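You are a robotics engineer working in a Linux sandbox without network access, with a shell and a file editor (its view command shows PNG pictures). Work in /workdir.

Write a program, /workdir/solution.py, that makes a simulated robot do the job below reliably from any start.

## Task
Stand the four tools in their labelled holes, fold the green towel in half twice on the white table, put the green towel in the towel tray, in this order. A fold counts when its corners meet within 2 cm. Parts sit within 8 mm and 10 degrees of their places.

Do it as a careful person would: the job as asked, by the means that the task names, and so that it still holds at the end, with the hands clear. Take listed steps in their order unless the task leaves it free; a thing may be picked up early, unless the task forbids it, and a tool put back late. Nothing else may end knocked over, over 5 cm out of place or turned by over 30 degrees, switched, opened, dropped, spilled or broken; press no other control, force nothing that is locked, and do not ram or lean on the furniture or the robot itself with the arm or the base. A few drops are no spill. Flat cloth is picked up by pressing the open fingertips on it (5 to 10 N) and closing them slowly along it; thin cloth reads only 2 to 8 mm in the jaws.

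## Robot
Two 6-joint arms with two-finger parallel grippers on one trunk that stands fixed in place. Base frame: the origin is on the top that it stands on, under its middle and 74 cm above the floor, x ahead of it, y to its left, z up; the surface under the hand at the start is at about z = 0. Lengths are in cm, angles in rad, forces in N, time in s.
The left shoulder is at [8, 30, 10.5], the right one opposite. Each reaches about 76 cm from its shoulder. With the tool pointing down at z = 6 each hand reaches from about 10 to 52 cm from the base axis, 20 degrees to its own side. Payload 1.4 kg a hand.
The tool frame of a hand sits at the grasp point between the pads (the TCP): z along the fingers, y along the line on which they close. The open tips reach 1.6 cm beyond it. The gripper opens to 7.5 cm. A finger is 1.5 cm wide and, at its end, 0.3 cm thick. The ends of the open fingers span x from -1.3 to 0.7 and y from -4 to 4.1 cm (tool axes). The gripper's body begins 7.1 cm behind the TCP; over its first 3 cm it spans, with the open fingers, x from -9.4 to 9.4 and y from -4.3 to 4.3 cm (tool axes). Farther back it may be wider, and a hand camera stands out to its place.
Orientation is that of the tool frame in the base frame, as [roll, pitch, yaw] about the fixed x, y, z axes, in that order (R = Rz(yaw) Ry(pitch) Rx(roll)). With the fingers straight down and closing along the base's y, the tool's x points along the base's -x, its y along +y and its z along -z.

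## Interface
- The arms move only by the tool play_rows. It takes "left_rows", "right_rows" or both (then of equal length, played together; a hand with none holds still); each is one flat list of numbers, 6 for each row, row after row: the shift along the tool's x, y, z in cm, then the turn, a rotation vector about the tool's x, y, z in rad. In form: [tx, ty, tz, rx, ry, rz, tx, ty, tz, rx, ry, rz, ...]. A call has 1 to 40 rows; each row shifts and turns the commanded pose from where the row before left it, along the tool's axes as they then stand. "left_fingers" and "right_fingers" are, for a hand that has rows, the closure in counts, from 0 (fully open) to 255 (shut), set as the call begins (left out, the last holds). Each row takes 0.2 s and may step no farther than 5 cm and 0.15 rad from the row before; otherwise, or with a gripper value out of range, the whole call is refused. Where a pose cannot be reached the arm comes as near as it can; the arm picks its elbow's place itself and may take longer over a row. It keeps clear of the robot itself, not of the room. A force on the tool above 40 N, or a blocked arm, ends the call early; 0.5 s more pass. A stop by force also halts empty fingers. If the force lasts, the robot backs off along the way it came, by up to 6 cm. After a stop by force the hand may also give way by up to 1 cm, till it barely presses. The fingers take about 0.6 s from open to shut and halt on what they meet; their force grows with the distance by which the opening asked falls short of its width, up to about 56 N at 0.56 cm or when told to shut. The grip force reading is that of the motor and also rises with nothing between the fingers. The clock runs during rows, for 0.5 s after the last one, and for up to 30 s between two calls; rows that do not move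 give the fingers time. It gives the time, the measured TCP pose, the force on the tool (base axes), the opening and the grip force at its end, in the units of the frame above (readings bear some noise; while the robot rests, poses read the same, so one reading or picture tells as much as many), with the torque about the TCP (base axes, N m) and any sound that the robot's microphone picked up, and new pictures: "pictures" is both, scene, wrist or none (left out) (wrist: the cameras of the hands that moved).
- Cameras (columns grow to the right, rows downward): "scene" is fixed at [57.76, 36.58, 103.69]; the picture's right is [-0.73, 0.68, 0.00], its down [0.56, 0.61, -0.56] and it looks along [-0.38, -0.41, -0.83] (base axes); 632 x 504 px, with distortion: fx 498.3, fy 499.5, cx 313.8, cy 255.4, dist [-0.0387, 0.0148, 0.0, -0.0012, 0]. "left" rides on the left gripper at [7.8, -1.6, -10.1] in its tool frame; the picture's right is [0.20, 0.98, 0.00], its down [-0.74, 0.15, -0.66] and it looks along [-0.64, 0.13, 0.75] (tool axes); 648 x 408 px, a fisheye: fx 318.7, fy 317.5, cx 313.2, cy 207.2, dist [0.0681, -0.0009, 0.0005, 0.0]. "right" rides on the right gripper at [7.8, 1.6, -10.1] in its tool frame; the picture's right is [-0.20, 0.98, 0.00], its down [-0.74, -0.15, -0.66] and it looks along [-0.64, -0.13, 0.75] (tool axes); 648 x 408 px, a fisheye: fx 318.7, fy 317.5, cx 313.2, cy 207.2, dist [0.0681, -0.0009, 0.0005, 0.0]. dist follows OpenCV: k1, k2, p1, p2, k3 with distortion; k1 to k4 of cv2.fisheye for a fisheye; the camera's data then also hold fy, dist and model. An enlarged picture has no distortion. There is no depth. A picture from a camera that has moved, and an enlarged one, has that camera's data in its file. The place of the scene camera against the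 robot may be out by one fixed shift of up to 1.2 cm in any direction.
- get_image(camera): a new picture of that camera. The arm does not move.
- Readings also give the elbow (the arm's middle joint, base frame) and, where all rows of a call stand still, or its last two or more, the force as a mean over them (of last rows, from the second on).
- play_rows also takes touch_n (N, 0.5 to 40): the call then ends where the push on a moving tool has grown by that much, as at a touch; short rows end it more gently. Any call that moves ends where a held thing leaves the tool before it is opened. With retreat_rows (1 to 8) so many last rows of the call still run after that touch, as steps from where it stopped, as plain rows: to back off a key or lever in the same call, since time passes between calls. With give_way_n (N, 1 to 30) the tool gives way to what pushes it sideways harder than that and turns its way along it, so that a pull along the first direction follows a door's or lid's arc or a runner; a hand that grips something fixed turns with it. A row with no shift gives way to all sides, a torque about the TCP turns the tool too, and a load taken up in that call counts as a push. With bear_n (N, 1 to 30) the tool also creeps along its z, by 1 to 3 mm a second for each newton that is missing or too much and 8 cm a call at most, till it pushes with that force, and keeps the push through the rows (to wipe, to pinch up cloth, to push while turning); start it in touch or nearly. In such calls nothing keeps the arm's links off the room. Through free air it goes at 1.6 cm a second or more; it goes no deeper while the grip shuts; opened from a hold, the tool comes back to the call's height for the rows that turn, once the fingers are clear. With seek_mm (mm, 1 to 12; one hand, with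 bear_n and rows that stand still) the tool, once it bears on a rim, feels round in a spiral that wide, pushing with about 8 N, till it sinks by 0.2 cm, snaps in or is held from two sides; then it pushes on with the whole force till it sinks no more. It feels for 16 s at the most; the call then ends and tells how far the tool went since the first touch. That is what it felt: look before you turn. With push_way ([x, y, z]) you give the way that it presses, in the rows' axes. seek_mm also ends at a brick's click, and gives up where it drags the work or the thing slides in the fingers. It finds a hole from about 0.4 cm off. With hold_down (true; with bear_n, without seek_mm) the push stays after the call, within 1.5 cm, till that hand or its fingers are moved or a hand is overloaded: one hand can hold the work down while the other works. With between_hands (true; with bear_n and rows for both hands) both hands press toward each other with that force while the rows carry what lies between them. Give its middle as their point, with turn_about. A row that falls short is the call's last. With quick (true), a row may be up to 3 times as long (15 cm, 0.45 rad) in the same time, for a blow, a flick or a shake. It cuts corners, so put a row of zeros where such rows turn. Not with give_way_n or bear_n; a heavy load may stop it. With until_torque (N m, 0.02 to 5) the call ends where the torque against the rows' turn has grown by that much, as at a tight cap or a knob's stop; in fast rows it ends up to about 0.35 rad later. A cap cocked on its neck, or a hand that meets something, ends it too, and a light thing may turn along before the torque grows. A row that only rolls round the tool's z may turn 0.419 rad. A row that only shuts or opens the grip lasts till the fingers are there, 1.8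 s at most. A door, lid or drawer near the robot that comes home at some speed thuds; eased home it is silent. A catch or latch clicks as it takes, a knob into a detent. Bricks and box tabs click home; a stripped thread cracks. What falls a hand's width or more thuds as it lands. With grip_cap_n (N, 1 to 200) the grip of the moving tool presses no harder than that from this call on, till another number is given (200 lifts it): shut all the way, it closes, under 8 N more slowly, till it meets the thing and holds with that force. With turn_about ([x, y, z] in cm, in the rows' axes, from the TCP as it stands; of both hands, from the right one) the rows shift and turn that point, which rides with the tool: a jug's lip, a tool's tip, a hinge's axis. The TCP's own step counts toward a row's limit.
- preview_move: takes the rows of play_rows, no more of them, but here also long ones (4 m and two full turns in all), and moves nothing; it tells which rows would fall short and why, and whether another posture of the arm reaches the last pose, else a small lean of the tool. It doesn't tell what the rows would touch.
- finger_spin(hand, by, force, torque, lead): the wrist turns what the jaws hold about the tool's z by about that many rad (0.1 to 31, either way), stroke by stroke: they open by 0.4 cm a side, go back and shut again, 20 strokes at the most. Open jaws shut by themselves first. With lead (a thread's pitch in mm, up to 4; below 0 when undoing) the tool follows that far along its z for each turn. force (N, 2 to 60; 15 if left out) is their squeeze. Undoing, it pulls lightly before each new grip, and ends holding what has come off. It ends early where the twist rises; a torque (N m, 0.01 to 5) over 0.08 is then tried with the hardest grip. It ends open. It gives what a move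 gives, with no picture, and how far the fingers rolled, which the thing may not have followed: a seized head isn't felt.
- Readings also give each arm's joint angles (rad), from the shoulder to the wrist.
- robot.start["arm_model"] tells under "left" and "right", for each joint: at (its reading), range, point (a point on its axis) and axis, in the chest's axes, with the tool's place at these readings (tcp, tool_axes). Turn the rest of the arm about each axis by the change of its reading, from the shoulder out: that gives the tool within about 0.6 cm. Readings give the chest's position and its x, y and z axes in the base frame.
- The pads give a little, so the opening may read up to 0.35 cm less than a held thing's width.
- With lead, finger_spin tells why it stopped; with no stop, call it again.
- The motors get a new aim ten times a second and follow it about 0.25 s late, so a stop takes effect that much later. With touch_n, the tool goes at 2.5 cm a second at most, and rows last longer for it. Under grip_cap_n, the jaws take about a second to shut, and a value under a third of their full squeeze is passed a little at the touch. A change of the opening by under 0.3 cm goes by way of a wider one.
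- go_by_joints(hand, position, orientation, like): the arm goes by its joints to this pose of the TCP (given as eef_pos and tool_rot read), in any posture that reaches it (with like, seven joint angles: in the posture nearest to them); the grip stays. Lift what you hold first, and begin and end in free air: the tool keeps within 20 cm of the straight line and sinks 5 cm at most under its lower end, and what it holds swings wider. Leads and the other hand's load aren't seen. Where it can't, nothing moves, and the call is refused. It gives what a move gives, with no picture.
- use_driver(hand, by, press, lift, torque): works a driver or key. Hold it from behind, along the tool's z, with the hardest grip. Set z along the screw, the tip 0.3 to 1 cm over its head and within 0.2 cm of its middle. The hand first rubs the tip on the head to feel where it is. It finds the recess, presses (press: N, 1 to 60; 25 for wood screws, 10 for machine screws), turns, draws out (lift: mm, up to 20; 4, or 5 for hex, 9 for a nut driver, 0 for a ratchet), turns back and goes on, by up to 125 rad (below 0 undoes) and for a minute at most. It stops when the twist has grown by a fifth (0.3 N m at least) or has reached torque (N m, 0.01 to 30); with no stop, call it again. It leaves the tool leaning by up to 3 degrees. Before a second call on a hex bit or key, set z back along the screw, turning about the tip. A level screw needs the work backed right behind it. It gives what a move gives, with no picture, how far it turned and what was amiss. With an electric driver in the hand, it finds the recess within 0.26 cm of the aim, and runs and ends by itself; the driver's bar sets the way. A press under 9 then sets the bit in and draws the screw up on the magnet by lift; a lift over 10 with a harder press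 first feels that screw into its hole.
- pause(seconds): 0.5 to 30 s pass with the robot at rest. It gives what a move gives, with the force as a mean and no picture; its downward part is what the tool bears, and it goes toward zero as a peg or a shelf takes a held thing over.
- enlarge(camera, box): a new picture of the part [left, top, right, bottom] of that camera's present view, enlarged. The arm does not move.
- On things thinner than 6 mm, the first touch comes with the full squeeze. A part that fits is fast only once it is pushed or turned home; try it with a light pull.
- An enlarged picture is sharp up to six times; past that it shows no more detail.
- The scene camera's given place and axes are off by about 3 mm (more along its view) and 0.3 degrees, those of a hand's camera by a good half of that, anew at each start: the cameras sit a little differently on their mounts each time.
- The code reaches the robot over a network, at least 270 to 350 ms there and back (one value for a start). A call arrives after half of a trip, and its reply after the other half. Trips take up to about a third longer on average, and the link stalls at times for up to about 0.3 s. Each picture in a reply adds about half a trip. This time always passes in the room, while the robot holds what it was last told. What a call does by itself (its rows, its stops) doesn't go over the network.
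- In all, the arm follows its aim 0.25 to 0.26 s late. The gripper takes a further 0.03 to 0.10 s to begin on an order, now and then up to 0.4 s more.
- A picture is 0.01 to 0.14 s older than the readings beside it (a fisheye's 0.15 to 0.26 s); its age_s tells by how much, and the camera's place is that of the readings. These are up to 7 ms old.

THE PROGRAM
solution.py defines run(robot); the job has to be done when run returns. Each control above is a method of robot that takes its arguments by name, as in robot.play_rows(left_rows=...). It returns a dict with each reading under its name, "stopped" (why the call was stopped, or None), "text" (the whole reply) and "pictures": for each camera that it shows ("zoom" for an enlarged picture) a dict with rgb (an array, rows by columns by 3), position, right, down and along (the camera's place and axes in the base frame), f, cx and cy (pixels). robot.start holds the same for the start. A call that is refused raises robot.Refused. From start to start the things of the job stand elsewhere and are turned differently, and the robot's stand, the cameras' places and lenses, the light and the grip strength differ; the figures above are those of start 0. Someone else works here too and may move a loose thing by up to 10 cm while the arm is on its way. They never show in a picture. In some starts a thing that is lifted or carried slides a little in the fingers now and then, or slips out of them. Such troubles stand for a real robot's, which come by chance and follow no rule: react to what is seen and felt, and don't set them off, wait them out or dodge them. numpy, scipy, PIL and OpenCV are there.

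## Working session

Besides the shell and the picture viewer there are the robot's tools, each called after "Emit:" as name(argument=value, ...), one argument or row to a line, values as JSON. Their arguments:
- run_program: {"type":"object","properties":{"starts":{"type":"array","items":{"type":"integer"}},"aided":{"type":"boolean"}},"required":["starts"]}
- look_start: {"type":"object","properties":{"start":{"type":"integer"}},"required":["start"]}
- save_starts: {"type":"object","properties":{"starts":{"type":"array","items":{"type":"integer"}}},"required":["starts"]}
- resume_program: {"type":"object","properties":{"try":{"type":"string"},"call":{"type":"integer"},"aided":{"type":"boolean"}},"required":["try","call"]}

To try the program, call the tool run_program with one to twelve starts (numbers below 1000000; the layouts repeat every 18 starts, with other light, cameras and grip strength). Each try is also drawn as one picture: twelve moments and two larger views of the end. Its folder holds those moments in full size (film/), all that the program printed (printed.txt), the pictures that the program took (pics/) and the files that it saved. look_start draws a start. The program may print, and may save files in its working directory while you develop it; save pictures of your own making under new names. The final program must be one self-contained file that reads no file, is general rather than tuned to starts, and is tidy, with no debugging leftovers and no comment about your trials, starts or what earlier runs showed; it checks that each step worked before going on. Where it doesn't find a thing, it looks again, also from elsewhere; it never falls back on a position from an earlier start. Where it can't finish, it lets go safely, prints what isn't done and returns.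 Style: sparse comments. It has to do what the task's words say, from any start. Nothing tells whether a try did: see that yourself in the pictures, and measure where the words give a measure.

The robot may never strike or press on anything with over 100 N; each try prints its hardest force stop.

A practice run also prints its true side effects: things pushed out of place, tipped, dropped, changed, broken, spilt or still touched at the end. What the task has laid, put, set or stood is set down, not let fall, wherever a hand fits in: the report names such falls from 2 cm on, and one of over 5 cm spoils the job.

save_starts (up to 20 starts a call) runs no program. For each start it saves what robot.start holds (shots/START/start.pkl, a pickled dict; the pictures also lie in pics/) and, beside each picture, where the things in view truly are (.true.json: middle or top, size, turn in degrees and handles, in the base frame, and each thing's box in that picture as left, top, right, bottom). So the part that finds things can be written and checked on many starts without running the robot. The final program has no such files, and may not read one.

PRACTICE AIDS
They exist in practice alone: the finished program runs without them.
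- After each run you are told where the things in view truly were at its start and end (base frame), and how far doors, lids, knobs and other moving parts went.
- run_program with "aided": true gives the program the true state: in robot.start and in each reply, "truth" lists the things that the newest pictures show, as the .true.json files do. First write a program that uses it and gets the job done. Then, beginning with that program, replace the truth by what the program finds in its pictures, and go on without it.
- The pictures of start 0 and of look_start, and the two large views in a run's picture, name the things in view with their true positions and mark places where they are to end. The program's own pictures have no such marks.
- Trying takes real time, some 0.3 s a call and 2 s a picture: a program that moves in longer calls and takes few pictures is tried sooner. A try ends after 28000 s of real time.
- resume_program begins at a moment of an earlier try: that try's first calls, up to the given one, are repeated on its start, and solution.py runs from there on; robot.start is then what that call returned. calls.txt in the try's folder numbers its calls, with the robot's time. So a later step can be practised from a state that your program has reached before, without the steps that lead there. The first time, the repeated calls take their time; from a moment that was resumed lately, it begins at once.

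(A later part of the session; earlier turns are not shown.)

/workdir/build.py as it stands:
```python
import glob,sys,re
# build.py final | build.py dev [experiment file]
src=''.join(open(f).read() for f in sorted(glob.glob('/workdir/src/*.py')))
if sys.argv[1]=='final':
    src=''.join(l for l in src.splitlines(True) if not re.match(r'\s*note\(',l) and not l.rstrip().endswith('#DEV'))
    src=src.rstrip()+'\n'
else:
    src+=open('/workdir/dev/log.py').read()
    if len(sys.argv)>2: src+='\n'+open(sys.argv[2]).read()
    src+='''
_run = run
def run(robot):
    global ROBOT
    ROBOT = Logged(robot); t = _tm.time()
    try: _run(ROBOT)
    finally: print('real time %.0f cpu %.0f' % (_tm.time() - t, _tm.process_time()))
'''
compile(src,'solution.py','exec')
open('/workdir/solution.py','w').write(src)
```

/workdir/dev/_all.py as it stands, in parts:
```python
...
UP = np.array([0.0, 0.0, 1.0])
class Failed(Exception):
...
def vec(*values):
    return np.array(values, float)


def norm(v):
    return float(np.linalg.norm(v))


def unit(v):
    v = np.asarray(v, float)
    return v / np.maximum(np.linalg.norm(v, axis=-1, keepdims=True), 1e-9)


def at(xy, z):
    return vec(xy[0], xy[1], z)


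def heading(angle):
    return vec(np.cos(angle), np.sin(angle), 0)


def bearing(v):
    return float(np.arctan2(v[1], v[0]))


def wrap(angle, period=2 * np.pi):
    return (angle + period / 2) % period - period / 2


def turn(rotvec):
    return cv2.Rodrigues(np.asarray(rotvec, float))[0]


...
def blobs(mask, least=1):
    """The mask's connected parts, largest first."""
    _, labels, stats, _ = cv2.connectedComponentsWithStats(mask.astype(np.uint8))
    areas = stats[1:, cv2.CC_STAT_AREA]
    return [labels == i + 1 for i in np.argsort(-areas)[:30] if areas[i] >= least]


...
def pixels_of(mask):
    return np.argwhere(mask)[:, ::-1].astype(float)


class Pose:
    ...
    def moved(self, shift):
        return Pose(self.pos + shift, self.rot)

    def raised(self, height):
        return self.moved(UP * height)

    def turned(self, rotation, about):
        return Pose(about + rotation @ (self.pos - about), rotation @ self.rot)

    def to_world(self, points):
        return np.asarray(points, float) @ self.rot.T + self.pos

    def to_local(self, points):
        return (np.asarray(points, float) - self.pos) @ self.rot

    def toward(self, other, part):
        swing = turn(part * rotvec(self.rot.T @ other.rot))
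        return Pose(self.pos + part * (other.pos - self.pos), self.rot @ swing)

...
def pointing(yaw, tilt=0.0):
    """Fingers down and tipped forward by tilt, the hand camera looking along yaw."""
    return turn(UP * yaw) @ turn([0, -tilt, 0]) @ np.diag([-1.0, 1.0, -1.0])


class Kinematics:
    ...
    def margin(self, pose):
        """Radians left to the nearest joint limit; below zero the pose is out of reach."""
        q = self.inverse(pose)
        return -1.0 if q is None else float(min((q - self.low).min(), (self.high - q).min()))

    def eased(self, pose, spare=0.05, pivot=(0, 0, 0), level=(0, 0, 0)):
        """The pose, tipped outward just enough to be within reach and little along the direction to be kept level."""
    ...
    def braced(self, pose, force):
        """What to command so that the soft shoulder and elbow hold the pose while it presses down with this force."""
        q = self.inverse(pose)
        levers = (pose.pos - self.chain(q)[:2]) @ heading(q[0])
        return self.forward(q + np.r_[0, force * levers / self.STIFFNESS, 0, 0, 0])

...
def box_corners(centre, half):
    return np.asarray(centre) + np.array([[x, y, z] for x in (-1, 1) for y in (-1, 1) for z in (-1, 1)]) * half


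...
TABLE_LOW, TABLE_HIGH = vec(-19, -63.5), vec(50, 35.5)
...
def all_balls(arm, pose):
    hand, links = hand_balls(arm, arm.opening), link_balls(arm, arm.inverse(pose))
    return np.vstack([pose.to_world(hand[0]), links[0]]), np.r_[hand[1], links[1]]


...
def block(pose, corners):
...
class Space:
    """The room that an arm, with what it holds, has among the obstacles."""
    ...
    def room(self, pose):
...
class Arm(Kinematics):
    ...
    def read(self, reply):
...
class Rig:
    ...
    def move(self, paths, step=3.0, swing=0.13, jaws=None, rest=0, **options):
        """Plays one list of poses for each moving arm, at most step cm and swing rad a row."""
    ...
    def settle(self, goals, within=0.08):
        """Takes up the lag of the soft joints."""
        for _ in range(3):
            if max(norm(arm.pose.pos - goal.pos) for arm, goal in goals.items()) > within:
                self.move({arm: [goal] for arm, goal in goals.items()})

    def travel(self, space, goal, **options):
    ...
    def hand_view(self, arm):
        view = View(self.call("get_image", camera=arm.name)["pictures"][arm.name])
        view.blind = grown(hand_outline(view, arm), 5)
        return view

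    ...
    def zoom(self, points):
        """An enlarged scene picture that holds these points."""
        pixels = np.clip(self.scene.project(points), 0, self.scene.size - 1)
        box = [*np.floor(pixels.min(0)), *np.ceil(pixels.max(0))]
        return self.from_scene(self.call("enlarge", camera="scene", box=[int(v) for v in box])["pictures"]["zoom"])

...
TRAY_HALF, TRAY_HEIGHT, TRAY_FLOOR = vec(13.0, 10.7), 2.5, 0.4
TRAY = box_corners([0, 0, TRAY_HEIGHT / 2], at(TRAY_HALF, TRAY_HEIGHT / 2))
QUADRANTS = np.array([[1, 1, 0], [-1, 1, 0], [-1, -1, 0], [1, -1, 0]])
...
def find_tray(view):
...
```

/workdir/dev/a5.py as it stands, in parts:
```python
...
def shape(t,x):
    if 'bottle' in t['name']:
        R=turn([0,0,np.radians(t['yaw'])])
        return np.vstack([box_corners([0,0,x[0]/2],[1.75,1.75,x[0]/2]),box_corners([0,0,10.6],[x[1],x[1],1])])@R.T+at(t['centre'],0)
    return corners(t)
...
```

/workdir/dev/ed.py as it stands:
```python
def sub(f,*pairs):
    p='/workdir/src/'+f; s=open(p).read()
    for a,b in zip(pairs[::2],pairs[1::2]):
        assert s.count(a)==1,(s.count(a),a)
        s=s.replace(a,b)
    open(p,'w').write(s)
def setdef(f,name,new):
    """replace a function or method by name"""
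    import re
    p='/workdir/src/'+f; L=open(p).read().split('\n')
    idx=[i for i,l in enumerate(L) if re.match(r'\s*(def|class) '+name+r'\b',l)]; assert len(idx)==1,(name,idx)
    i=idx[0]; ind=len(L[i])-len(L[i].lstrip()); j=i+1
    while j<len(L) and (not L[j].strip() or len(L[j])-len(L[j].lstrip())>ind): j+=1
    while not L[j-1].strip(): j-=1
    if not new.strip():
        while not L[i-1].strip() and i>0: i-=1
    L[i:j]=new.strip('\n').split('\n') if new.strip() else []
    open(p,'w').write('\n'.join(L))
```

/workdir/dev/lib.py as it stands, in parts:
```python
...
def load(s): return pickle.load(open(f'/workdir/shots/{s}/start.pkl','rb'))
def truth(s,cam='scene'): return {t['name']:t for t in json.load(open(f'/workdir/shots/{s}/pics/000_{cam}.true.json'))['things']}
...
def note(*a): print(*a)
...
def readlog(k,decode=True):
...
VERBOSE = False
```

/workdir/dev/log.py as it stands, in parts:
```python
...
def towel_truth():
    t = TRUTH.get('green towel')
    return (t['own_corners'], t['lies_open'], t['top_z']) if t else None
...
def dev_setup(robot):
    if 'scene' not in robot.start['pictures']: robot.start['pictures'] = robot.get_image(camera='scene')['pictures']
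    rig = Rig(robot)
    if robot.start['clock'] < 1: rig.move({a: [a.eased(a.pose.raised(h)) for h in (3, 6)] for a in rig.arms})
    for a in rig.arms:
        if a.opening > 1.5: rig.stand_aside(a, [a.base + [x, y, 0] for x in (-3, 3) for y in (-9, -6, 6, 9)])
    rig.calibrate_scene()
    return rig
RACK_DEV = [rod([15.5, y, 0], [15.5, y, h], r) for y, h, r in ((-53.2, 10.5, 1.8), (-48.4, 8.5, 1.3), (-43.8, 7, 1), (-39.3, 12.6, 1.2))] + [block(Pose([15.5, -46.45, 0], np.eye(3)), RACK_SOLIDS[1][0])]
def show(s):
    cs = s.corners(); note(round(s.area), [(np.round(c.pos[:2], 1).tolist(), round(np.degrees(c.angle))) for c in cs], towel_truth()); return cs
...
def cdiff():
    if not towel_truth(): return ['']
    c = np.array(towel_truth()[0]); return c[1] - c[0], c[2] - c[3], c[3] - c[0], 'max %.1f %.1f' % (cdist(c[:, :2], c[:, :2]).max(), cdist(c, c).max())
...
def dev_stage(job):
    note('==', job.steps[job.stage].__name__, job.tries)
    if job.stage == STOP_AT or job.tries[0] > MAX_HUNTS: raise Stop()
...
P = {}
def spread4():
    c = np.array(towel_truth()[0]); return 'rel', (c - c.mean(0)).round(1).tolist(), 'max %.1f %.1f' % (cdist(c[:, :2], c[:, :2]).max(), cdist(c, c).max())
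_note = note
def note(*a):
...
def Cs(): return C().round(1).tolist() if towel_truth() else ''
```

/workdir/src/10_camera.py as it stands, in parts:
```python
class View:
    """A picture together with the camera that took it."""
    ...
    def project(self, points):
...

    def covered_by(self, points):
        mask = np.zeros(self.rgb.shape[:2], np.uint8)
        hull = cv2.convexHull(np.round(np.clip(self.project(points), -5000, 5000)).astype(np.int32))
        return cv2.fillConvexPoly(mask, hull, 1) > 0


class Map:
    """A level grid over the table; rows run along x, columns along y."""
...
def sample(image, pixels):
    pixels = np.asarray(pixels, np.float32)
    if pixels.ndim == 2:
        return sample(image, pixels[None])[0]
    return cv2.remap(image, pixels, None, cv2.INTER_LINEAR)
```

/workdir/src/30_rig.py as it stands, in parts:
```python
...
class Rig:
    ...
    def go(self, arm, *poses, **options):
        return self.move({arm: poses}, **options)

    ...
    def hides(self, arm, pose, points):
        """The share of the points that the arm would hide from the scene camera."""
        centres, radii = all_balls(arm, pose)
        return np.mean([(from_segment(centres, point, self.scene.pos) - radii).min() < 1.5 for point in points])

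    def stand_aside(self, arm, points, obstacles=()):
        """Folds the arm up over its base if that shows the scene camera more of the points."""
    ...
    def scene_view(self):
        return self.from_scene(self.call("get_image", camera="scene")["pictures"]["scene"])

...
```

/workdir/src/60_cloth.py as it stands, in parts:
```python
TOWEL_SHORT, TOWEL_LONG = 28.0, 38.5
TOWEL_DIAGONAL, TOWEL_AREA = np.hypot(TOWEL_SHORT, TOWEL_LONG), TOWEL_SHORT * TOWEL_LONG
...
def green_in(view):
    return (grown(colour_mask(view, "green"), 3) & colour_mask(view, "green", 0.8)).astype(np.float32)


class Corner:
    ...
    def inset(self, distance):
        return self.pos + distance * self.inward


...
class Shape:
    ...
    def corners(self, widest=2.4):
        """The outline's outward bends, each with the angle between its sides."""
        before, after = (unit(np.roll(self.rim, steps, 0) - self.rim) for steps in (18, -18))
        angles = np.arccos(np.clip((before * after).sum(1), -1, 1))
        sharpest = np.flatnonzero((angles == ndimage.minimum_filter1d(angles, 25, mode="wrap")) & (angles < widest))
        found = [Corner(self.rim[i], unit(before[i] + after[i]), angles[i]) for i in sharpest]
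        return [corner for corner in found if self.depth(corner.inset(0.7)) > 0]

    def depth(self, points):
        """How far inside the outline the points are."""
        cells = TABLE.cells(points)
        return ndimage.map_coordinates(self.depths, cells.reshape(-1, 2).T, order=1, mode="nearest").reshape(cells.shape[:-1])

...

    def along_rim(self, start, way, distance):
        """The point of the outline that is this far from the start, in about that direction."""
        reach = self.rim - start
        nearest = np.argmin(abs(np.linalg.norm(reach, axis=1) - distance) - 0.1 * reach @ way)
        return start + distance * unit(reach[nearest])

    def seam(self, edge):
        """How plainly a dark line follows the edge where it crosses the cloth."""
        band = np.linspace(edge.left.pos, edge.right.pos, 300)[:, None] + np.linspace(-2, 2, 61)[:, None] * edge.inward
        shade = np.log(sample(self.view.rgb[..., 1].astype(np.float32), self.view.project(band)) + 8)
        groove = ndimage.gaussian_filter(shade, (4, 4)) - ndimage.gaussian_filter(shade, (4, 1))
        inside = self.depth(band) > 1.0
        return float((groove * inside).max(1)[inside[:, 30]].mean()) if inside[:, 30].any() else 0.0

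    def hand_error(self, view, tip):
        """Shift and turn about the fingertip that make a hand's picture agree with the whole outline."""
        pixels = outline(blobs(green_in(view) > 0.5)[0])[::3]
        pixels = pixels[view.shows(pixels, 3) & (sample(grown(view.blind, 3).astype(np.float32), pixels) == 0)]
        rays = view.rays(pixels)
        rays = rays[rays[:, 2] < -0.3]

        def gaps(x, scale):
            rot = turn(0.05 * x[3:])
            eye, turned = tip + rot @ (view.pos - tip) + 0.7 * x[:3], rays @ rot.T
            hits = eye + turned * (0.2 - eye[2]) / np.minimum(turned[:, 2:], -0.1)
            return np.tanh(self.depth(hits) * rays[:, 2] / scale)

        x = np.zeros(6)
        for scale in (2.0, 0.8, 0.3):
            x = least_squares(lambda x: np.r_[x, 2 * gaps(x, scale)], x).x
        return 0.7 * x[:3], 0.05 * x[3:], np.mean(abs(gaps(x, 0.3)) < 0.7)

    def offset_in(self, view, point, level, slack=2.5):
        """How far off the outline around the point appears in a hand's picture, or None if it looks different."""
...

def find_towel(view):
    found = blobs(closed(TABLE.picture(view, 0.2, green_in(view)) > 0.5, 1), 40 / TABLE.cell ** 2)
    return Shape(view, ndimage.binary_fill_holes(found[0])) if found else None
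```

View /workdir/v/m.png

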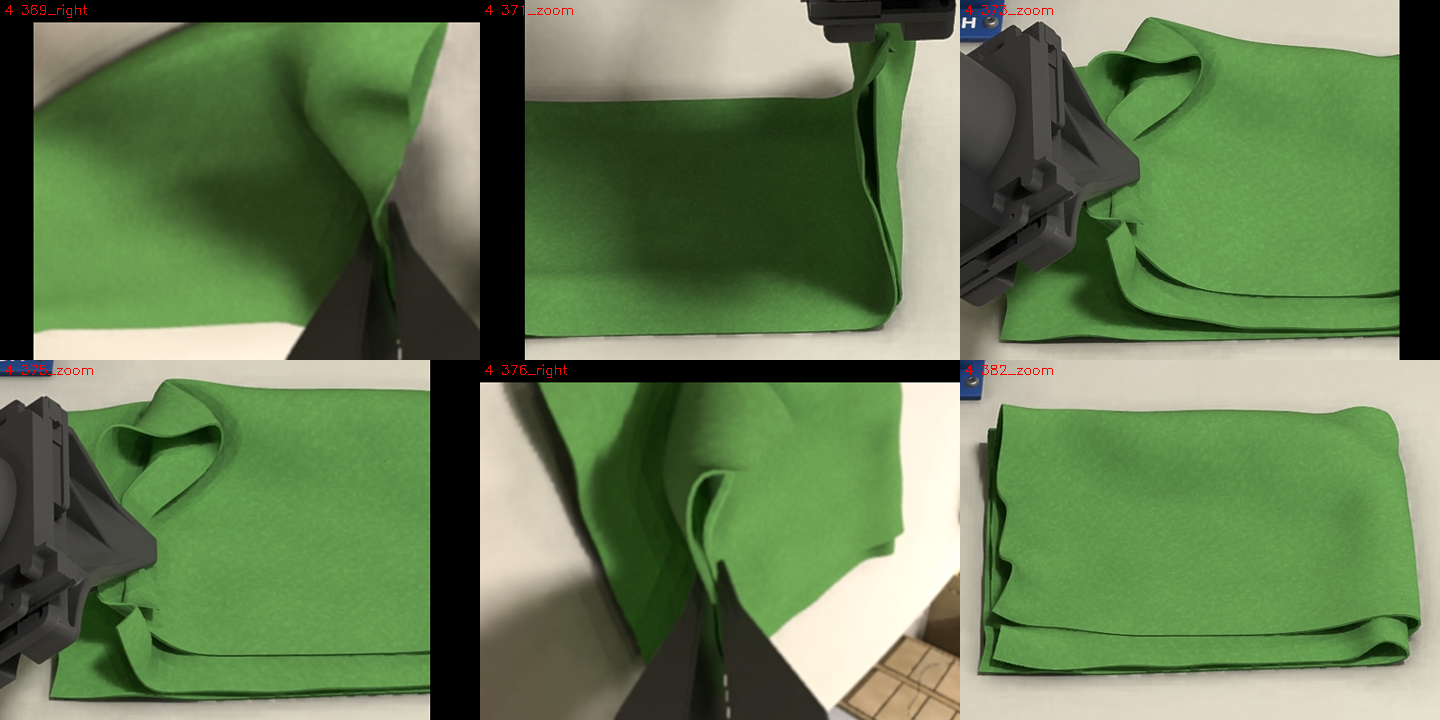

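```bash
cd /workdir
cp -r src dev/src_before_flip
python3 - <<'EOF'
exec(open('dev/ed.py').read())
setdef('60_cloth.py','widths','''    def rim_from(self, starts, way):
        """Where the outline is crossed on the way out from these points."""
        tracks = starts[:, None] + np.arange(0, 45, 0.05)[:, None] * way
        return tracks[np.arange(len(starts)), np.argmin(self.depth(tracks) > 0, 1)]
''')
setdef('60_cloth.py','along_rim','')
setdef('60_cloth.py','hand_error','')
sub('60_cloth.py','def find_towel(view):','''class Oblong:
    """The rectangle around an outline, with its axes nearest to those of the base."""

    def __init__(self, shape):
        middle, _, degrees = cv2.minAreaRect(shape.rim[:, :2].astype(np.float32))
        self.shape, self.pose = shape, Pose(at(middle, 0), turn(UP * wrap(np.radians(degrees), np.pi / 2)))
        self.ahead, self.leftward, _ = self.pose.rot.T
        self.size = np.ptp(self.pose.to_local(shape.rim), axis=0)
        self.fill = shape.area / self.size[:2].prod()

    def corner(self, ahead, leftward):
        """Where the straight sides meet in the quarter with these signs."""
        x, y = ahead * self.ahead, leftward * self.leftward
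        inner = self.pose.to_world((self.size / 2 - 4) * [ahead, leftward, 0])
        steps = np.linspace(-2, 2, 9)[:, None]
        return inner + sum(way * np.median((self.shape.rim_from(inner + steps * other, way) - inner) @ way)
                           for way, other in ((x, y), (y, x)))


def find_towel(view):''')
EOF
cat > src/70_hands.py <<'EOF'
TIP = vec(0.2, 0, 1.6)
PINCH_PRESS_N, EMPTY = 8, 0.1


def tip_of(arm):
    return arm.pose.to_world(TIP)


def hand_at(point, yaw, tilt=0.0, lean=0.0):
    rot = turn(lean * heading(yaw)) @ pointing(yaw, tilt)
    return Pose(point - rot @ TIP, rot)


def drawn_back(pose, height):
    """The hand moved along its fingers until its tips are at this height."""
    return pose.moved(pose.rot[:, 2] * (height - pose.to_world(TIP)[2]) / pose.rot[2, 2])


def reaching(arm, point, yaw, lean=0.0):
    """The hand with its fingertips at the point, tipped outward as far as it has to be; None if out of reach."""
    outward = bearing(point - arm.base)
    pose = hand_at(point, outward + np.clip(wrap(yaw - outward), -1.9, 1.9), 0.0, lean)
    return arm.eased(pose, 0.06, TIP, heading(yaw)) or arm.eased(pose, 0.06, TIP)


class Pinch:
    """A place to pinch the cloth, aimed by a corner near it. The ridge that it raises runs along the hand's yaw."""

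    def __init__(self, point, yaw, jaws, corner):
        self.point, self.yaw, self.jaws, self.corner = point, wrap(yaw), jaws, corner


class Hands:
    """Pinches, moves and releases cloth."""

    def __init__(self, rig):
        self.rig, self.obstacles, self.holding = rig, [], set()
        self.levels, self.yaws, self.leans = (dict.fromkeys(rig.arms, 0.0) for _ in range(3))

    def other(self, arm):
        return self.rig.left if arm is self.rig.right else self.rig.right

    def around(self, arm):
        centres, radii = all_balls(self.other(arm), self.other(arm).pose)
        return self.obstacles + [lambda points: (cdist(points, centres) - radii).min(1) - 1.0]

    def stance(self, arm, pinch, offset=0.0, spare=0.14):
        """The most upright hand that has both fingertips on the table at the pinch; None if there is none."""
        space = Space(arm, self.obstacles, pinch.jaws)
        for tilt in sorted(np.linspace(-0.45, 0.45, 31), key=abs):
            pose = hand_at(pinch.point + offset, pinch.yaw, tilt)
            if min(arm.margin(pose), arm.margin(pose.raised(1.5)), space.room(pose.moved(0.6 * UP - offset))) > spare:
                return pose
        return None

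    def either_way(self, arm, point, yaw, jaws, corner):
        options = [Pinch(point, yaw + half_turn, jaws, corner) for half_turn in (0, np.pi)]
        return next((option for option in options if self.stance(arm, option)), None)

    def offset(self, arm, shape, corner):
        """How far the arm's readings are off near a corner of the towel, judged by the hand's own camera."""
        offset = shape.offset_in(self.rig.hand_view(arm), corner, self.levels[arm] + 0.1)
        if offset is None:
            raise Failed("the towel is no longer as it was")
        return offset

    def pinch(self, shape, pinches):
        """Takes the cloth and tells where the fingers came down on it."""
        for arm, pinch in pinches.items():
            self.yaws[arm], self.leans[arm] = pinch.yaw, 0.0
            space = Space(arm, self.around(arm), max(pinch.jaws, arm.opening))
            self.rig.travel(space, reaching(arm, pinch.point + 5 * UP, pinch.yaw), jaws=pinch.jaws, rest=1)
        aims = {arm: self.stance(arm, pinch, self.offset(arm, shape, pinch.corner), 0.05) for arm, pinch in pinches.items()}
        if not all(aims.values()):
            raise Failed("the towel is out of reach")
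        aims = {arm: drawn_back(aim.raised(self.levels[arm]), self.levels[arm] + 1.4) for arm, aim in aims.items()}
        braces = {arm: arm.braced(aim, PINCH_PRESS_N) for arm, aim in aims.items()}
        self.press(aims, braces)
        spots = {arm: at(tip_of(arm) - self.offset(arm, shape, pinch.corner), 0) for arm, pinch in pinches.items()}
        self.stay(aims, rest=3, bear_n=PINCH_PRESS_N, jaws=0, grip_cap_n=7)
        note("shut", [(arm.name, arm.opening, (spots[arm] - pinches[arm].point)[:2], self.levels[arm]) for arm in aims])
        self.stay(aims, jaws=0, grip_cap_n=200)
        self.holding |= set(aims)
        self.rig.move({arm: [Pose(arm.pose.pos + aim.pos - braces[arm].pos + UP, aim.rot @ braces[arm].rot.T @ arm.pose.rot)]
                       for arm, aim in aims.items()}, step=1.2)
        note("gripped", [arm.opening for arm in aims])
        self.check_hold()
        return spots

    def press(self, aims, braces):
        self.rig.move({arm: [aim] for arm, aim in aims.items()}, step=1.2)
        self.rig.settle(aims, 0.15)
        self.rig.move({arm: [aim] * 4 + [aim.toward(drawn_back(braces[arm], aim.to_world(TIP)[2]), part)
                                         for part in np.linspace(0, 1, 8)] for arm, aim in aims.items()},
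                      rest=2, bear_n=PINCH_PRESS_N)
        self.level_fingers(aims)
        for arm in aims:
            self.levels[arm] = np.clip(tip_of(arm)[2] - 0.1, -1.2, 1.2)

    def level_fingers(self, arms):
        """Leans each pressing hand until its torque shows that both fingertips bear."""
        leans = dict.fromkeys(arms, 0.0)
        for _ in range(9):
            goals = {}
            for arm in arms:
                ridge = heading(self.yaws[arm])
                torque = arm.torque - np.cross(tip_of(arm) - arm.pose.pos, arm.force) / 100
                share = 200 * (torque @ ridge) / (arm.opening * max(arm.force[2], 4))
                note("  share", arm.name, share, np.degrees(arm.pose.rot[2, 1]), arm.force[2]) if VERBOSE else 0
                if abs(share) > 0.5 and not 0 < abs(leans[arm]) < 0.012:
                    leans[arm] = np.sign(share) * (abs(leans[arm]) / (2 if share * leans[arm] < 0 else 1) or 0.035)
                    goals[arm] = arm.pose.turned(turn(leans[arm] * ridge), tip_of(arm))
            if not goals:
                return
            self.rig.move({arm: [goals.get(arm, arm.pose)] for arm in arms}, rest=2, bear_n=PINCH_PRESS_N)

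    def check_hold(self):
        for arm in self.holding:
            if arm.opening < EMPTY:
                raise Failed(f"the {arm.name} hand does not hold the towel")

    def stay(self, arms, **options):
        return self.rig.move({arm: [arm.pose] for arm in arms}, **options)

    def carry(self, tracks, yaws=None, leans=None, step=2.0, **options):
        """Moves the fingertips through the points in step with each other, turning and leaning the hands on the way."""
        tracks = {arm: np.array([tip_of(arm), *points]) for arm, points in tracks.items()}
        run = np.r_[0, np.cumsum(np.max([np.linalg.norm(np.diff(t, axis=0), axis=1) for t in tracks.values()], 0))]
        marks = np.linspace(0, run[-1], int(run[-1] / step) + 2)
        paths = {}
        for arm, track in tracks.items():
            points = np.transpose([np.interp(marks, run, axis) for axis in track.T])
            angles = np.linspace([self.yaws[arm], self.leans[arm]], [(yaws or self.yaws)[arm], (leans or self.leans)[arm]],
                                 len(marks))
            paths[arm] = [reaching(arm, point, *turned) for point, turned in zip(points[1:], angles[1:])]
            if not all(paths[arm]):
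                raise Failed(f"the {arm.name} hand cannot reach far enough")
        self.yaws.update(yaws or {})
        self.leans.update(leans or {})
        reply = self.rig.move(paths, step=1.5 * step, **options)
        if reply["stopped"]:
            raise Failed(reply["stopped"].split(";")[0])
        self.check_hold()

    def lay(self, ends, yaws, way, drop, drag=4.0, low=0.3):
        """Lets the cloth hang, drop cm long, and draws it down onto the table along way, with the hands bound for ends."""
        profile = [(drop + drag, drop + 2), (drop - 5, drop - 4), (3, 3.5), (0, low + 1.7), (0, low)]
        tracks = {arm: [end - back * way + (self.levels[arm] + height) * UP for back, height in profile]
                  for arm, end in ends.items()}
        self.hang({arm: track[0] for arm, track in tracks.items()}, yaws)
        self.carry({arm: track[1:3] for arm, track in tracks.items()})
        self.carry({arm: track[3:] for arm, track in tracks.items()}, step=0.6)

    def hang(self, points, yaws):
        self.carry({arm: [at(tip_of(arm), max(tip_of(arm)[2], point[2] / 3)), point] for arm, point in points.items()},
                   yaws, rest=3)
        note("hanging", [arm.opening for arm in points], Cs())
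        if VERBOSE: self.rig.zoom(box_corners(np.mean(list(points.values()), 0) * [1, 1, 0.5], [10, 12 * len(points), 15]))  #DEV

    def turn_over(self, shape, ends, corners, way, lean, low):
        """Brings the raised half down along way onto the lying one, aiming by its corners, and lets the hem spring open."""
        leans = {arm: lean * np.cross(heading(self.yaws[arm]), UP) @ way for arm in ends}
        offsets = dict.fromkeys(ends, 0.0)
        for back, height, part in ((7, 7.5, 0.5), (2.5, 3.2, 1)):
            self.carry({arm: [end + offsets[arm] - back * way + (self.levels[arm] + height) * UP] for arm, end in ends.items()},
                       leans={arm: part * leans[arm] for arm in ends}, rest=1)
            with suppress(Failed):
                offsets = {arm: self.offset(arm, shape, corners[arm]) for arm in ends}
        self.carry({arm: [end + offsets[arm] + (self.levels[arm] + low + height) * UP for height in (0.8, 0)]
                    for arm, end in ends.items()}, step=0.6)
        note("placed", [tip_of(arm) - ends[arm] - offsets[arm] for arm in ends], Cs())
        dev_placed(self.rig, shape, ends)  #DEV
        self.release(3.0)

    def release(self, jaws=4.5):
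        arms, self.holding = [arm for arm in self.rig.arms if arm in self.holding], set()
        if arms:
            self.stay(arms, jaws=jaws, rest=2)
            self.carry({arm: [tip_of(arm) + 6 * UP] for arm in arms})

    def let_go(self):
        """Lowers whatever is still held onto the table, opens and lifts the hands."""
        held = [arm for arm in self.rig.arms if arm in self.holding and arm.opening >= EMPTY and tip_of(arm)[2] > 3]
        self.holding = set()
        with suppress(Failed):
            spots = {arm: at(np.clip(tip_of(arm), [28, -36, 0], [38, -6, 0]), 2) for arm in held}
            if held:
                self.carry({arm: [at(spot, tip_of(arm)[2]), spot] for arm, spot in spots.items()})
        with suppress(Failed):
            self.holding = {arm for arm in self.rig.arms if arm.opening < 1.5 or tip_of(arm)[2] < 3}
            self.release()


EOF
cat > dev/a33.py <<'EOF'
exec(open('/workdir/dev/lib.py').read())
d=load(4); L,R=Arm('left',d),Arm('right',d)
for arm,p,yaw,way in ((L,(35,0),-1.57,(1,0,0)),(L,(33,-2),-1.57,(1,0,0)),(R,(35,-35),1.57,(1,0,0)),(R,(32,-2),0,(0,1,0)),(R,(30,-2),0,(0,1,0))):
    print(arm.name,p,[round(arm.margin(hand_at(at(p,z),yaw,0,l*np.cross(heading(yaw),UP)@way)),2) for z in (1,4) for l in (0,.2,.35,.5,.7)])
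for s in range(18):
    t=truth(s)['towel tray']; dd=load(s); c=np.array(t.get('centre') or t.get('middle')); a=np.radians(t['turn'] if 'turn' in t else t['yaw'])-np.pi/2
    q=Pose(c,turn(UP*a)).to_world(QUADRANTS*at(TRAY_HALF,0)); q=q[np.argsort(q[:,1])[:2]]; q=q[np.argsort(q[:,0])]
    print(s,np.round(dd['pictures']['scene']['position']),q[:,:2].round(1).tolist())
EOF
python3 dev/a33.py
```

```text
left (35, 0) [0.33, 0.06, -0.36, -1.0, -1.0, 0.22, -0.07, -1.0, -1.0, -1.0]
left (33, -2) [0.32, 0.06, -0.34, -1.0, -1.0, 0.2, -0.07, -1.0, -1.0, -1.0]
right (35, -35) [0.48, 0.38, 0.21, 0.04, -0.18, 0.48, 0.27, 0.11, -0.06, -0.28]
right (32, -2) [0.43, 0.2, 0.0, -0.24, -1.0, 0.32, 0.09, -0.11, -0.41, -1.0]
right (30, -2) [0.46, 0.24, 0.05, -0.17, -1.0, 0.36, 0.13, -0.06, -0.29, -1.0]
0 [ 58.  37. 104.] [[16.6, 7.9], [42.4, 10.6]]
1 [ 91. -27.  94.] [[16.2, 11.6], [42.2, 12.5]]
2 [22. 63. 97.] [[17.5, 11.3], [43.4, 9.9]]
3 [ 68. -51. 104.] [[14.0, 11.7], [39.8, 8.5]]
4 [126. -22. 106.] [[16.5, 6.4], [42.4, 5.0]]
5 [ 91. -45.  87.] [[21.1, 9.1], [46.9, 12.3]]
6 [102. -11.  81.] [[20.3, 9.0], [46.2, 10.8]]
7 [ 99. -33.  82.] [[15.6, 9.3], [41.4, 12.5]]
8 [111.  20. 118.] [[20.8, 10.3], [46.7, 12.1]]
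9 [15. 60. 99.] [[19.0, 10.4], [44.6, 5.9]]
10 [24. 64. 95.] [[17.3, 9.1], [43.1, 5.9]]
11 [ 90. -40.  90.] [[15.4, 10.0], [41.2, 12.7]]
12 [93.  2. 90.] [[19.1, 5.4], [44.3, 11.7]]
13 [102. -24.  81.] [[13.7, 12.7], [39.7, 11.8]]
14 [103. -12.  78.] [[23.6, 5.5], [48.4, 13.5]]
15 [56. 59. 88.] [[12.7, 10.1], [38.6, 7.8]]
16 [96.  4. 85.] [[18.7, 10.3], [44.2, 5.3]]
17 [67. 35. 99.] [[15.7, 6.7], [41.5, 10.3]]
```

```bash
cd /workdir; python3 - <<'EOF'
exec(open('dev/ed.py').read())
setdef('70_hands.py','turn_over','')
setdef('60_cloth.py','Edge','''class Edge:
    """The straight line between two corners of the outline, from the left one to the right one."""

    def __init__(self, shape, ends):
        self.right, self.left = sorted(ends, key=lambda corner: corner.pos[1])
        self.middle, self.length = (self.left.pos + self.right.pos) / 2, norm(self.right.pos - self.left.pos)
        self.along = unit(self.right.pos - self.left.pos)
        self.inward = np.cross(UP, self.along) * np.sign(np.cross(UP, self.along) @ (shape.middle - self.middle))
        self.line = np.linspace(self.left.pos, self.right.pos, 40)
        self.free = shape.depth(self.line) < 1.6
        self.clean = self.free.all() and self.left.square and self.right.square and abs(self.length - TOWEL_LONG) < 2
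''')
EOF
cat > src/80_towel.py <<'EOF'
WORK_AREA = Map([18, -50], [50, 6], 5.0).points()
TRAIL_START, TRAIL_WAY = vec(27, -2, 0), heading(-1.28)
AHEAD = heading(0)
# Of each fold: the distance from the crease to the lowest layer's edge, and the radius of the crease.
FIRST_FOLD, SECOND_FOLD = (14.2, 0.6), (19.2, 1.2)


def hanging_length(view, tip):
    """How far below the fingertip the hanging towel ends."""
    found = blobs(green_in(view) > 0.5, 200)
    if not found:
        raise Failed("the lifted towel is not to be seen")
    rays = view.rays(pixels_of(found[0]))
    ranges = rays[:, :2] @ (tip - view.pos)[:2] / (rays[:, :2] ** 2).sum(1)
    return tip[2] - view.pos[2] - (ranges * rays[:, 2]).min()


def crease_distances(shape, corners, way, fold):
    """How far the crease lies behind each of the two corners; None if it is hidden."""
    width, radius = fold
    parts = np.linspace(0.1, 0.9, 25)
    edge = corners[0] + parts[:, None] * (corners[1] - corners[0])
    starts = edge - (width - 3) * way
    crease = shape.rim_from(starts, -way)
    seen = (shape.depth(starts) > 0) & ~shape.view.hides(crease)
    if seen.sum() < 3:
        return None
    slope = (shape.view.pos - crease) @ way / shape.view.pos[2]
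    distances = (edge - crease) @ way - radius * (np.hypot(1, slope) + slope - 1)
    terms = np.vstack([np.c_[1 - parts, parts][seen], [0.05, -0.05]])
    note("  crease", seen.sum(), distances[seen][::3]) if VERBOSE else 0
    return np.linalg.lstsq(terms, np.r_[distances[seen], 0], rcond=None)[0]


class TowelJob:
    """Each step looks whether the towel lies as the step before should have left it, and declines if it does not."""

    def __init__(self, rig, obstacles):
        self.rig, self.left, self.right = rig, rig.left, rig.right
        self.hands, self.fixtures = Hands(rig), obstacles
        self.steps = [self.lay_by_diagonal, self.lay_by_edge, self.fold_once, self.fold_twice, self.put_away,
                      self.lies_in_tray]
        self.stage, self.tries = 2, [0] * len(self.steps)
        self.tray = None

    def run(self):
        for _ in range(28):
            try:
                self.advance(self.survey())
            except Failed as problem:
                print("Trying again:", problem)
                self.hands.let_go()
            if self.stage == len(self.steps):
                return

    def undone(self):
        return ["the towel is not folded twice"] * (self.stage < 4) + ["the folded towel is not in the tray"] * (self.stage < 6)

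    def advance(self, shape):
        show(shape)  #DEV
        while True:
            self.tries[self.stage] += 1
            dev_stage(self)  #DEV
            if (self.stage == 0 or self.tries[self.stage] <= 4) and self.steps[self.stage](shape):
                break
            self.stage -= 1
        self.stage += 1

    def survey(self):
        """Finds the towel and the tray, with the free arms out of the way."""
        rig, hands, spots = self.rig, self.hands, WORK_AREA
        for attempt in range(3):
            hands.obstacles = self.fixtures + ([] if self.tray is None else [block(self.tray, TRAY)])
            for arm in rig.arms:
                if arm not in hands.holding:
                    rig.stand_aside(arm, spots, hands.around(arm), always=not attempt)
            view = rig.scene_view()
            self.tray, shape = find_tray(view) or self.tray, find_towel(view)
            if shape is None:
                spots = Map(TABLE_LOW + [35 * attempt, 0], TABLE_HIGH - [35 * (attempt == 0), 0], 7.0).points()
                continue
            spots = shape.rim[::12]
            if attempt or hands.holding or not view.hides(spots).any():
                hands.obstacles = self.fixtures + ([] if self.tray is None else [block(self.tray, TRAY)])
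                return self.close_up(spots)
        raise Failed("the towel is not to be seen")

    def close_up(self, spots):
        shape = find_towel(self.rig.zoom(np.vstack([spots + 4 * quadrant for quadrant in QUADRANTS])))
        if shape is None:
            raise Failed("the towel is not to be seen")
        return shape

    def trail(self, arm):
        """Lets the towel hang from one hand and draws its end onto the table. That end is a corner."""
        hands = self.hands
        hands.carry({arm: [tip_of(arm) + 8 * UP, TRAIL_START + (TOWEL_DIAGONAL + 3) * UP]}, {arm: 0.8}, rest=3)
        length = np.clip(hanging_length(self.rig.scene_view(), tip_of(arm)), 20, TOWEL_DIAGONAL - 1.5)
        note("hangs", length, Cs())
        arc = ((0, 1.08), (0.15, 0.98), (0.45, 0.8), (0.85, 0.6), (0.87, 0.5))
        hands.carry({arm: [TRAIL_START + length * (out * TRAIL_WAY + up * UP) for out, up in arc]}, {arm: -0.1})
        shape = self.survey()
        show(shape)  #DEV
        if not shape.corners():
            raise Failed("no corner shows")
        return shape, min(shape.corners(), key=lambda corner: corner.pos @ TRAIL_WAY + 3 * abs(corner.angle - 1.5))

    def at_corner(self, arm, corner):
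        return self.hands.either_way(arm, corner.inset(2.2), bearing(corner.inward), 4.5, corner.inset(1.5))

    def lay_by_diagonal(self, shape):
        hands, left, right = self.hands, self.left, self.right
        self.tries[1:] = [0] * (len(self.steps) - 1)
        corners = sorted(shape.corners(3.0), key=lambda corner: corner.angle)
        options = [(arm, corner) for arm in (right, left) for corner in corners if self.at_corner(arm, corner)]
        if not options:
            raise Failed("the towel is out of reach")
        arm, corner = options[(self.tries[0] - 1) % min(len(options), 3)]
        if arm is left:
            hands.pinch(shape, {left: self.at_corner(left, corner)})
            hands.carry({left: [tip_of(left) + 40 * UP, vec(28, -12, 40), vec(28, -12, 6)]})
            hands.release()
            return True
        for _ in range(5):
            if not self.at_corner(right, corner):
                break
            hands.pinch(shape, {right: self.at_corner(right, corner)})
            shape, corner = self.trail(right)
            length = 1.14 * norm(corner.pos - tip_of(right))
            note("trail", length, corner.pos)
            if length > TOWEL_DIAGONAL - 4.5 and self.at_corner(left, corner):
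                hands.pinch(shape, {left: self.at_corner(left, corner)})
                along = heading(-1.29)
                ends = {left: vec(14, 1, 0), right: vec(14, 1, 0) + (TOWEL_DIAGONAL - 4.4) * along}
                hands.lay(ends, dict.fromkeys(ends, bearing(along)), heading(np.pi + 0.2), 21)
                hands.release()
                return True
            hands.carry({right: [at(corner.pos + 0.92 * length * TRAIL_WAY, 1.5)]})
            hands.release()
        raise Failed("the towel does not come apart")

    def lay_by_edge(self, shape):
        """Folded on its diagonal, the towel shows two flaps. The upper one has the long edge that can be seen."""
        hands, left, right = self.hands, self.left, self.right
        edges = [edge for edge in shape.edges(TOWEL_LONG, 4.5) if shape.area > 0.48 * TOWEL_AREA
                 and (edge.left.square and edge.free[:8].all() or edge.right.square and edge.free[-8:].all())]
        note("flaps", [(e.left.pos[:2], e.right.pos[:2], round(shape.seam(e), 4), round(unit(shape.view.pos - e.middle) @ e.inward, 2)) for e in edges])
        edges.sort(key=lambda edge: edge.inward[0] - 2 if edge.free.all()
                   else -shape.seam(edge) - 0.01 * unit(shape.view.pos - edge.middle) @ edge.inward)
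        for edge in edges:
            pinches = {arm: hands.either_way(arm, corner.inset(2.9), bearing(side * edge.along),
                                             3.5 if corner.square else 4.5, corner.inset(1.5))
                       for arm, corner, side in ((left, edge.left, 1), (right, edge.right, -1))}
            if all(pinches.values()):
                spots = hands.pinch(shape, pinches)
                along = heading(-1.51)
                ends = {left: vec(44, 0.5, 0), right: vec(44, 0.5, 0) + (norm(spots[left] - spots[right]) + 1) * along}
                hands.lay(ends, {left: bearing(along), right: bearing(-along)}, np.cross(UP, along), TOWEL_SHORT - 3, 1.5)
                hands.release(3.0)
                return True
        return False

    def turn_over(self, shape, corners, ends, way, fold):
        """Draws the raised half over the lying one, toward its corners, until the crease is in the middle, and lets go."""
        hands, (width, radius) = self.hands, fold
        ends = {arm: end + (hands.levels[arm] + radius + 0.8) * UP for arm, end in ends.items()}
        nearest = {arm: np.argmin(cdist([end], corners)) for arm, end in ends.items()}
        offsets = dict.fromkeys(ends, 0.0)
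        for back in (8, 4):
            hands.carry({arm: [end + offsets[arm] - back * way + (back - 2.5) * UP] for arm, end in ends.items()}, rest=1)
            for arm in ends:
                with suppress(Failed):
                    offsets[arm] = hands.offset(arm, shape, corners[nearest[arm]])
        ends = {arm: end + offsets[arm] - 1.6 * way for arm, end in ends.items()}
        hands.carry({arm: [end] for arm, end in ends.items()}, step=0.6)
        for attempt in range(3):
            distances = crease_distances(self.close_up(corners - width * way), corners, way, fold)
            note("crease", distances, [tip_of(arm) for arm in ends], Cs())
            pulls = np.full(2, 1.6 * (attempt == 0)) if distances is None else np.clip(1.8 * (distances - width), 0, 2.5)
            if max(pulls[nearest[arm]] for arm in ends) < 0.25:
                break
            ends = {arm: end + pulls[nearest[arm]] * way for arm, end in ends.items()}
            hands.carry({arm: [end] for arm, end in ends.items()}, step=0.6)
        hands.release(3.0)

    def fold_once(self, shape):
        """Hangs the towel by its near edge, lays its lower half down and turns the upper half back onto that."""
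        hands, left, right = self.hands, self.left, self.right
        edge = min(shape.edges(TOWEL_LONG, 2.0), key=lambda edge: edge.middle[0], default=None)
        if not (edge and edge.clean and edge.inward[0] > 0.7 and shape.area > 0.66 * TOWEL_AREA):
            return False
        sides = {left: (edge.left.pos, 1), right: (edge.right.pos, -1)}
        pinches = {arm: Pinch(corner + 1.8 * side * edge.along + 1.5 * edge.inward, bearing(side * edge.along), 3.6, corner)
                   for arm, (corner, side) in sides.items()}
        if not all(hands.stance(arm, pinch) for arm, pinch in pinches.items()):
            return False
        insets = {arm: (spot - sides[arm][0]) @ edge.along for arm, spot in hands.pinch(shape, pinches).items()}
        along = heading(-np.pi / 2)
        places = {left: vec(0, 2, 0) + (insets[left] - 0.4) * along, right: vec(0, 2, 0) + (TOWEL_LONG + insets[right] + 0.4) * along}
        hands.hang({arm: place + vec(43, 0, 27) for arm, place in places.items()}, {left: -np.pi / 2, right: np.pi / 2})
        hands.carry({arm: [place + vec(34, 0, 21), place + vec(22, 0, 12)] for arm, place in places.items()}, rest=1)
        shape = self.close_up(np.array([place + x * AHEAD for place in places.values() for x in (26, 44)]))
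        show(shape)  #DEV
        edge = max(shape.edges(TOWEL_LONG, 2.0), key=lambda edge: edge.middle[0], default=None)
        if not (edge and edge.clean and edge.middle[0] > 31):
            hands.lay({arm: place + 45 * AHEAD for arm, place in places.items()}, None, AHEAD, TOWEL_SHORT - 3, 1.5)
            raise Failed("the towel's lower edge does not lie straight")
        corners = np.array([edge.left.pos, edge.right.pos])
        ends = {arm: corner + insets[arm] * edge.along + 3.2 * edge.inward for arm, corner in zip((left, right), corners)}
        self.turn_over(shape, corners, ends, -edge.inward, FIRST_FOLD)
        return True

    def fold_twice(self, shape):
        """Takes the strip by the middle of its right end and turns that end onto the left one."""
        hands, right, strip = self.hands, self.right, Oblong(shape)
        way = strip.leftward
        widths = crease_distances(shape, np.array([strip.corner(1, 1), strip.corner(1, -1)]), strip.ahead, FIRST_FOLD)
        note("strip?", strip.size, strip.fill, widths, cdiff())
        if not (strip.fill > 0.88 and abs(strip.size[1] - TOWEL_LONG - 0.5) < 2 and abs(strip.size[0] - 15) < 2):
            return False
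        corner = strip.corner(1, -1)
        pinch = Pinch(corner - 5.6 * strip.ahead + 1.7 * way, bearing(strip.ahead), 5.6, corner)
        if not hands.stance(right, pinch):
            return False
        spot = hands.pinch(shape, {right: pinch})[right]
        hands.carry({right: [spot + 3.5 * way + 7 * UP, spot + 15 * way + 15 * UP]}, rest=1)
        far_end = np.array([strip.corner(1, 1), strip.corner(-1, 1)])
        shape = self.close_up(np.vstack([far_end, far_end - 10 * way]))
        starts = np.linspace(*far_end, 12)[2:7]
        far_end += np.median((shape.rim_from(starts - 6 * way, way) - starts) @ way) * way
        note("far end", far_end[:, :2].ravel(), Cs())
        end = far_end[0] + (spot - corner) @ strip.ahead * strip.ahead - 3.0 * way
        self.turn_over(shape, far_end, {right: end}, way, SECOND_FOLD)
        return True

    def put_away(self, shape):
        """Takes all four layers by their open end, so that the corners stay together, and lays them into the tray."""
        hands, left, pack = self.hands, self.left, Oblong(shape)
        note("pack?", pack.size, pack.fill, *spread4())
        if not (pack.fill > 0.85 and abs(pack.size[1] - 20) < 2 and abs(pack.size[0] - 15.5) < 2.5):
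            return False
        corner = pack.corner(1, 1)
        pinch = Pinch(corner - 6.3 * pack.ahead - 2.0 * pack.leftward, bearing(pack.ahead), 5.6, corner)
        if not hands.stance(left, pinch):
            return False
        if self.tray is None:
            raise Failed("the tray is not to be seen")
        spot = hands.pinch(shape, {left: pinch})[left]
        note("held", Cs())
        drop = SECOND_FOLD[0] - 3.5
        hands.carry({left: [spot - 3 * pack.leftward + 8 * UP, spot - 8 * pack.leftward + (drop + TRAY_HEIGHT + 4) * UP]})
        self.tray = find_tray(self.rig.scene_view()) or self.tray
        way = self.tray.rot[:, 0]
        end = self.tray.to_world([drop - SECOND_FOLD[0] / 2, -0.7, TRAY_FLOOR])
        hands.carry({left: [at(end - drop * way, tip_of(left)[2])]}, {left: bearing(way) - np.pi / 2})
        hands.lay({left: end}, None, way, drop, drag=0.5, low=0.3)
        hands.release(3.0)
        return True

    def lies_in_tray(self, shape):
        pack = Oblong(shape)
        note("tray?", abs(self.tray.to_local(shape.rim)).max(0), pack.size, pack.fill, *spread4())
        return True


EOF
python3 - <<'EOF'
exec(open('/workdir/dev/ed.py').read())
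sub('10_camera.py','    def covered_by(','''    def hides(self, points):
        return sample((~self.blind).astype(np.float32), self.project(points)) < 0.5

    def covered_by(''')
setdef('30_rig.py','stand_aside','''    def stand_aside(self, arm, points, obstacles=(), always=False):
        """Folds the arm up over its base if that shows the scene camera more of the points."""
        space = Space(arm, obstacles, arm.opening)
        folded = [Pose(arm.base + 15 * heading(yaw) + 18 * UP, pointing(yaw, 0.33)) for yaw in np.linspace(-2, 2, 21)]
        poses = [arm.pose] * (not always) + [pose for pose in folded if space.room(pose) > 2
                                             and not (always and abs(pose.pos[1]) < abs(arm.base[1]) - 1)]
        goal = min(poses, key=lambda pose: self.hides(arm, pose, points) + 0.0003 * norm(pose.pos - arm.pose.pos),
                   default=arm.pose)
        if norm(goal.pos - arm.pose.pos) > 1.5:
            self.travel(space, goal, step=4.0)
''')
s=open('/workdir/dev/log.py').read()
s=s.replace("def spread4():\n","def spread4():\n    if not towel_truth(): return ['']\n")
open('/workdir/dev/log.py','w').write(s)
EOF
cat > dev/e25.py <<'EOF'
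VERBOSE = True; MAX_HUNTS = 0
def run(robot):
    rig = dev_setup(robot)
    job = TowelJob(rig, RACK_DEV); job.stage = 3
    try:
        for _ in range(3): job.advance(job.survey())
    except Stop: pass
EOF
python3 build.py dev dev/e25.py
cat > dev/a34.py <<'EOF'
exec(open('/workdir/dev/lib.py').read()); VERBOSE=True
L=readlog(45)
for e in L:
    if e[1]=='enlarge':
        v=View(e[3]['pictures']['zoom']); v.pos+=[0.32,-0.03,0.32]; s=find_towel(v); o=Oblong(s)
        print(e[0],o.size,o.fill,o.corner(1,-1),o.corner(-1,-1), crease_distances(s,np.array([[37,-35.6,0],[22.5,-36,0]]),-o.leftward,SECOND_FOLD))
L=readlog(40)
e=[e for e in L if e[1]=='enlarge'][0]
v=View(e[3]['pictures']['zoom']); v.pos+=[0.32,-0.03,0.32]; s=find_towel(v); o=Oblong(s)
print(o.size,o.fill,o.corner(1,1),o.corner(1,-1),crease_distances(s,np.array([o.corner(1,1),o.corner(1,-1)]),o.ahead,FIRST_FOLD))
EOF
python3 dev/a34.py
```

```text
  crease 25 [22.03 22.38 22.43 22.67 22.72 22.72 22.58 22.82 23.07]
15 [20.91 19.9   0.  ] 0.7193313883463945 [ 37.06 -31.19   0.  ] [ 20.08 -27.76   0.  ] [22.18 23.04]
  crease 9 [16.64 16.69 16.74]
17 [18.59 16.2   0.  ] 0.7813201135737377 [ 37.07 -33.92   0.  ] [ 20.35 -32.56   0.  ] [16.4  16.81]
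19 [17.   14.55  0.  ] 0.8724374603980659 [ 37.3 -34.6   0. ] [ 20.3  -35.05   0.  ] None
  crease 25 [19.54 19.79 19.84 19.89 19.74 19.74 19.59 19.59 19.49]
25 [17.02 19.92  0.  ] 0.9566522270416371 [ 37.5  -35.57   0.  ] [ 20.65 -36.26   0.  ] [19.9  19.53]
  crease 25 [14.22 14.27 14.27 14.27 14.32 14.32 14.42 14.57 14.96]
[16.05 40.01  0.  ] 0.9589814469882886 [35.1   3.14  0.  ] [ 37.29 -36.86   0.  ] [14.07 14.69]
```

```bash
cd /workdir; python3 - <<'EOF'
exec(open('/workdir/dev/ed.py').read())
sub('80_towel.py','(19.2, 1.2)','(19.7, 1.2)','self.close_up(corners - width * way)','self.close_up(np.vstack([corners, corners - width * way]))')
EOF
python3 build.py dev dev/e25.py
```

```text
(no output)
```

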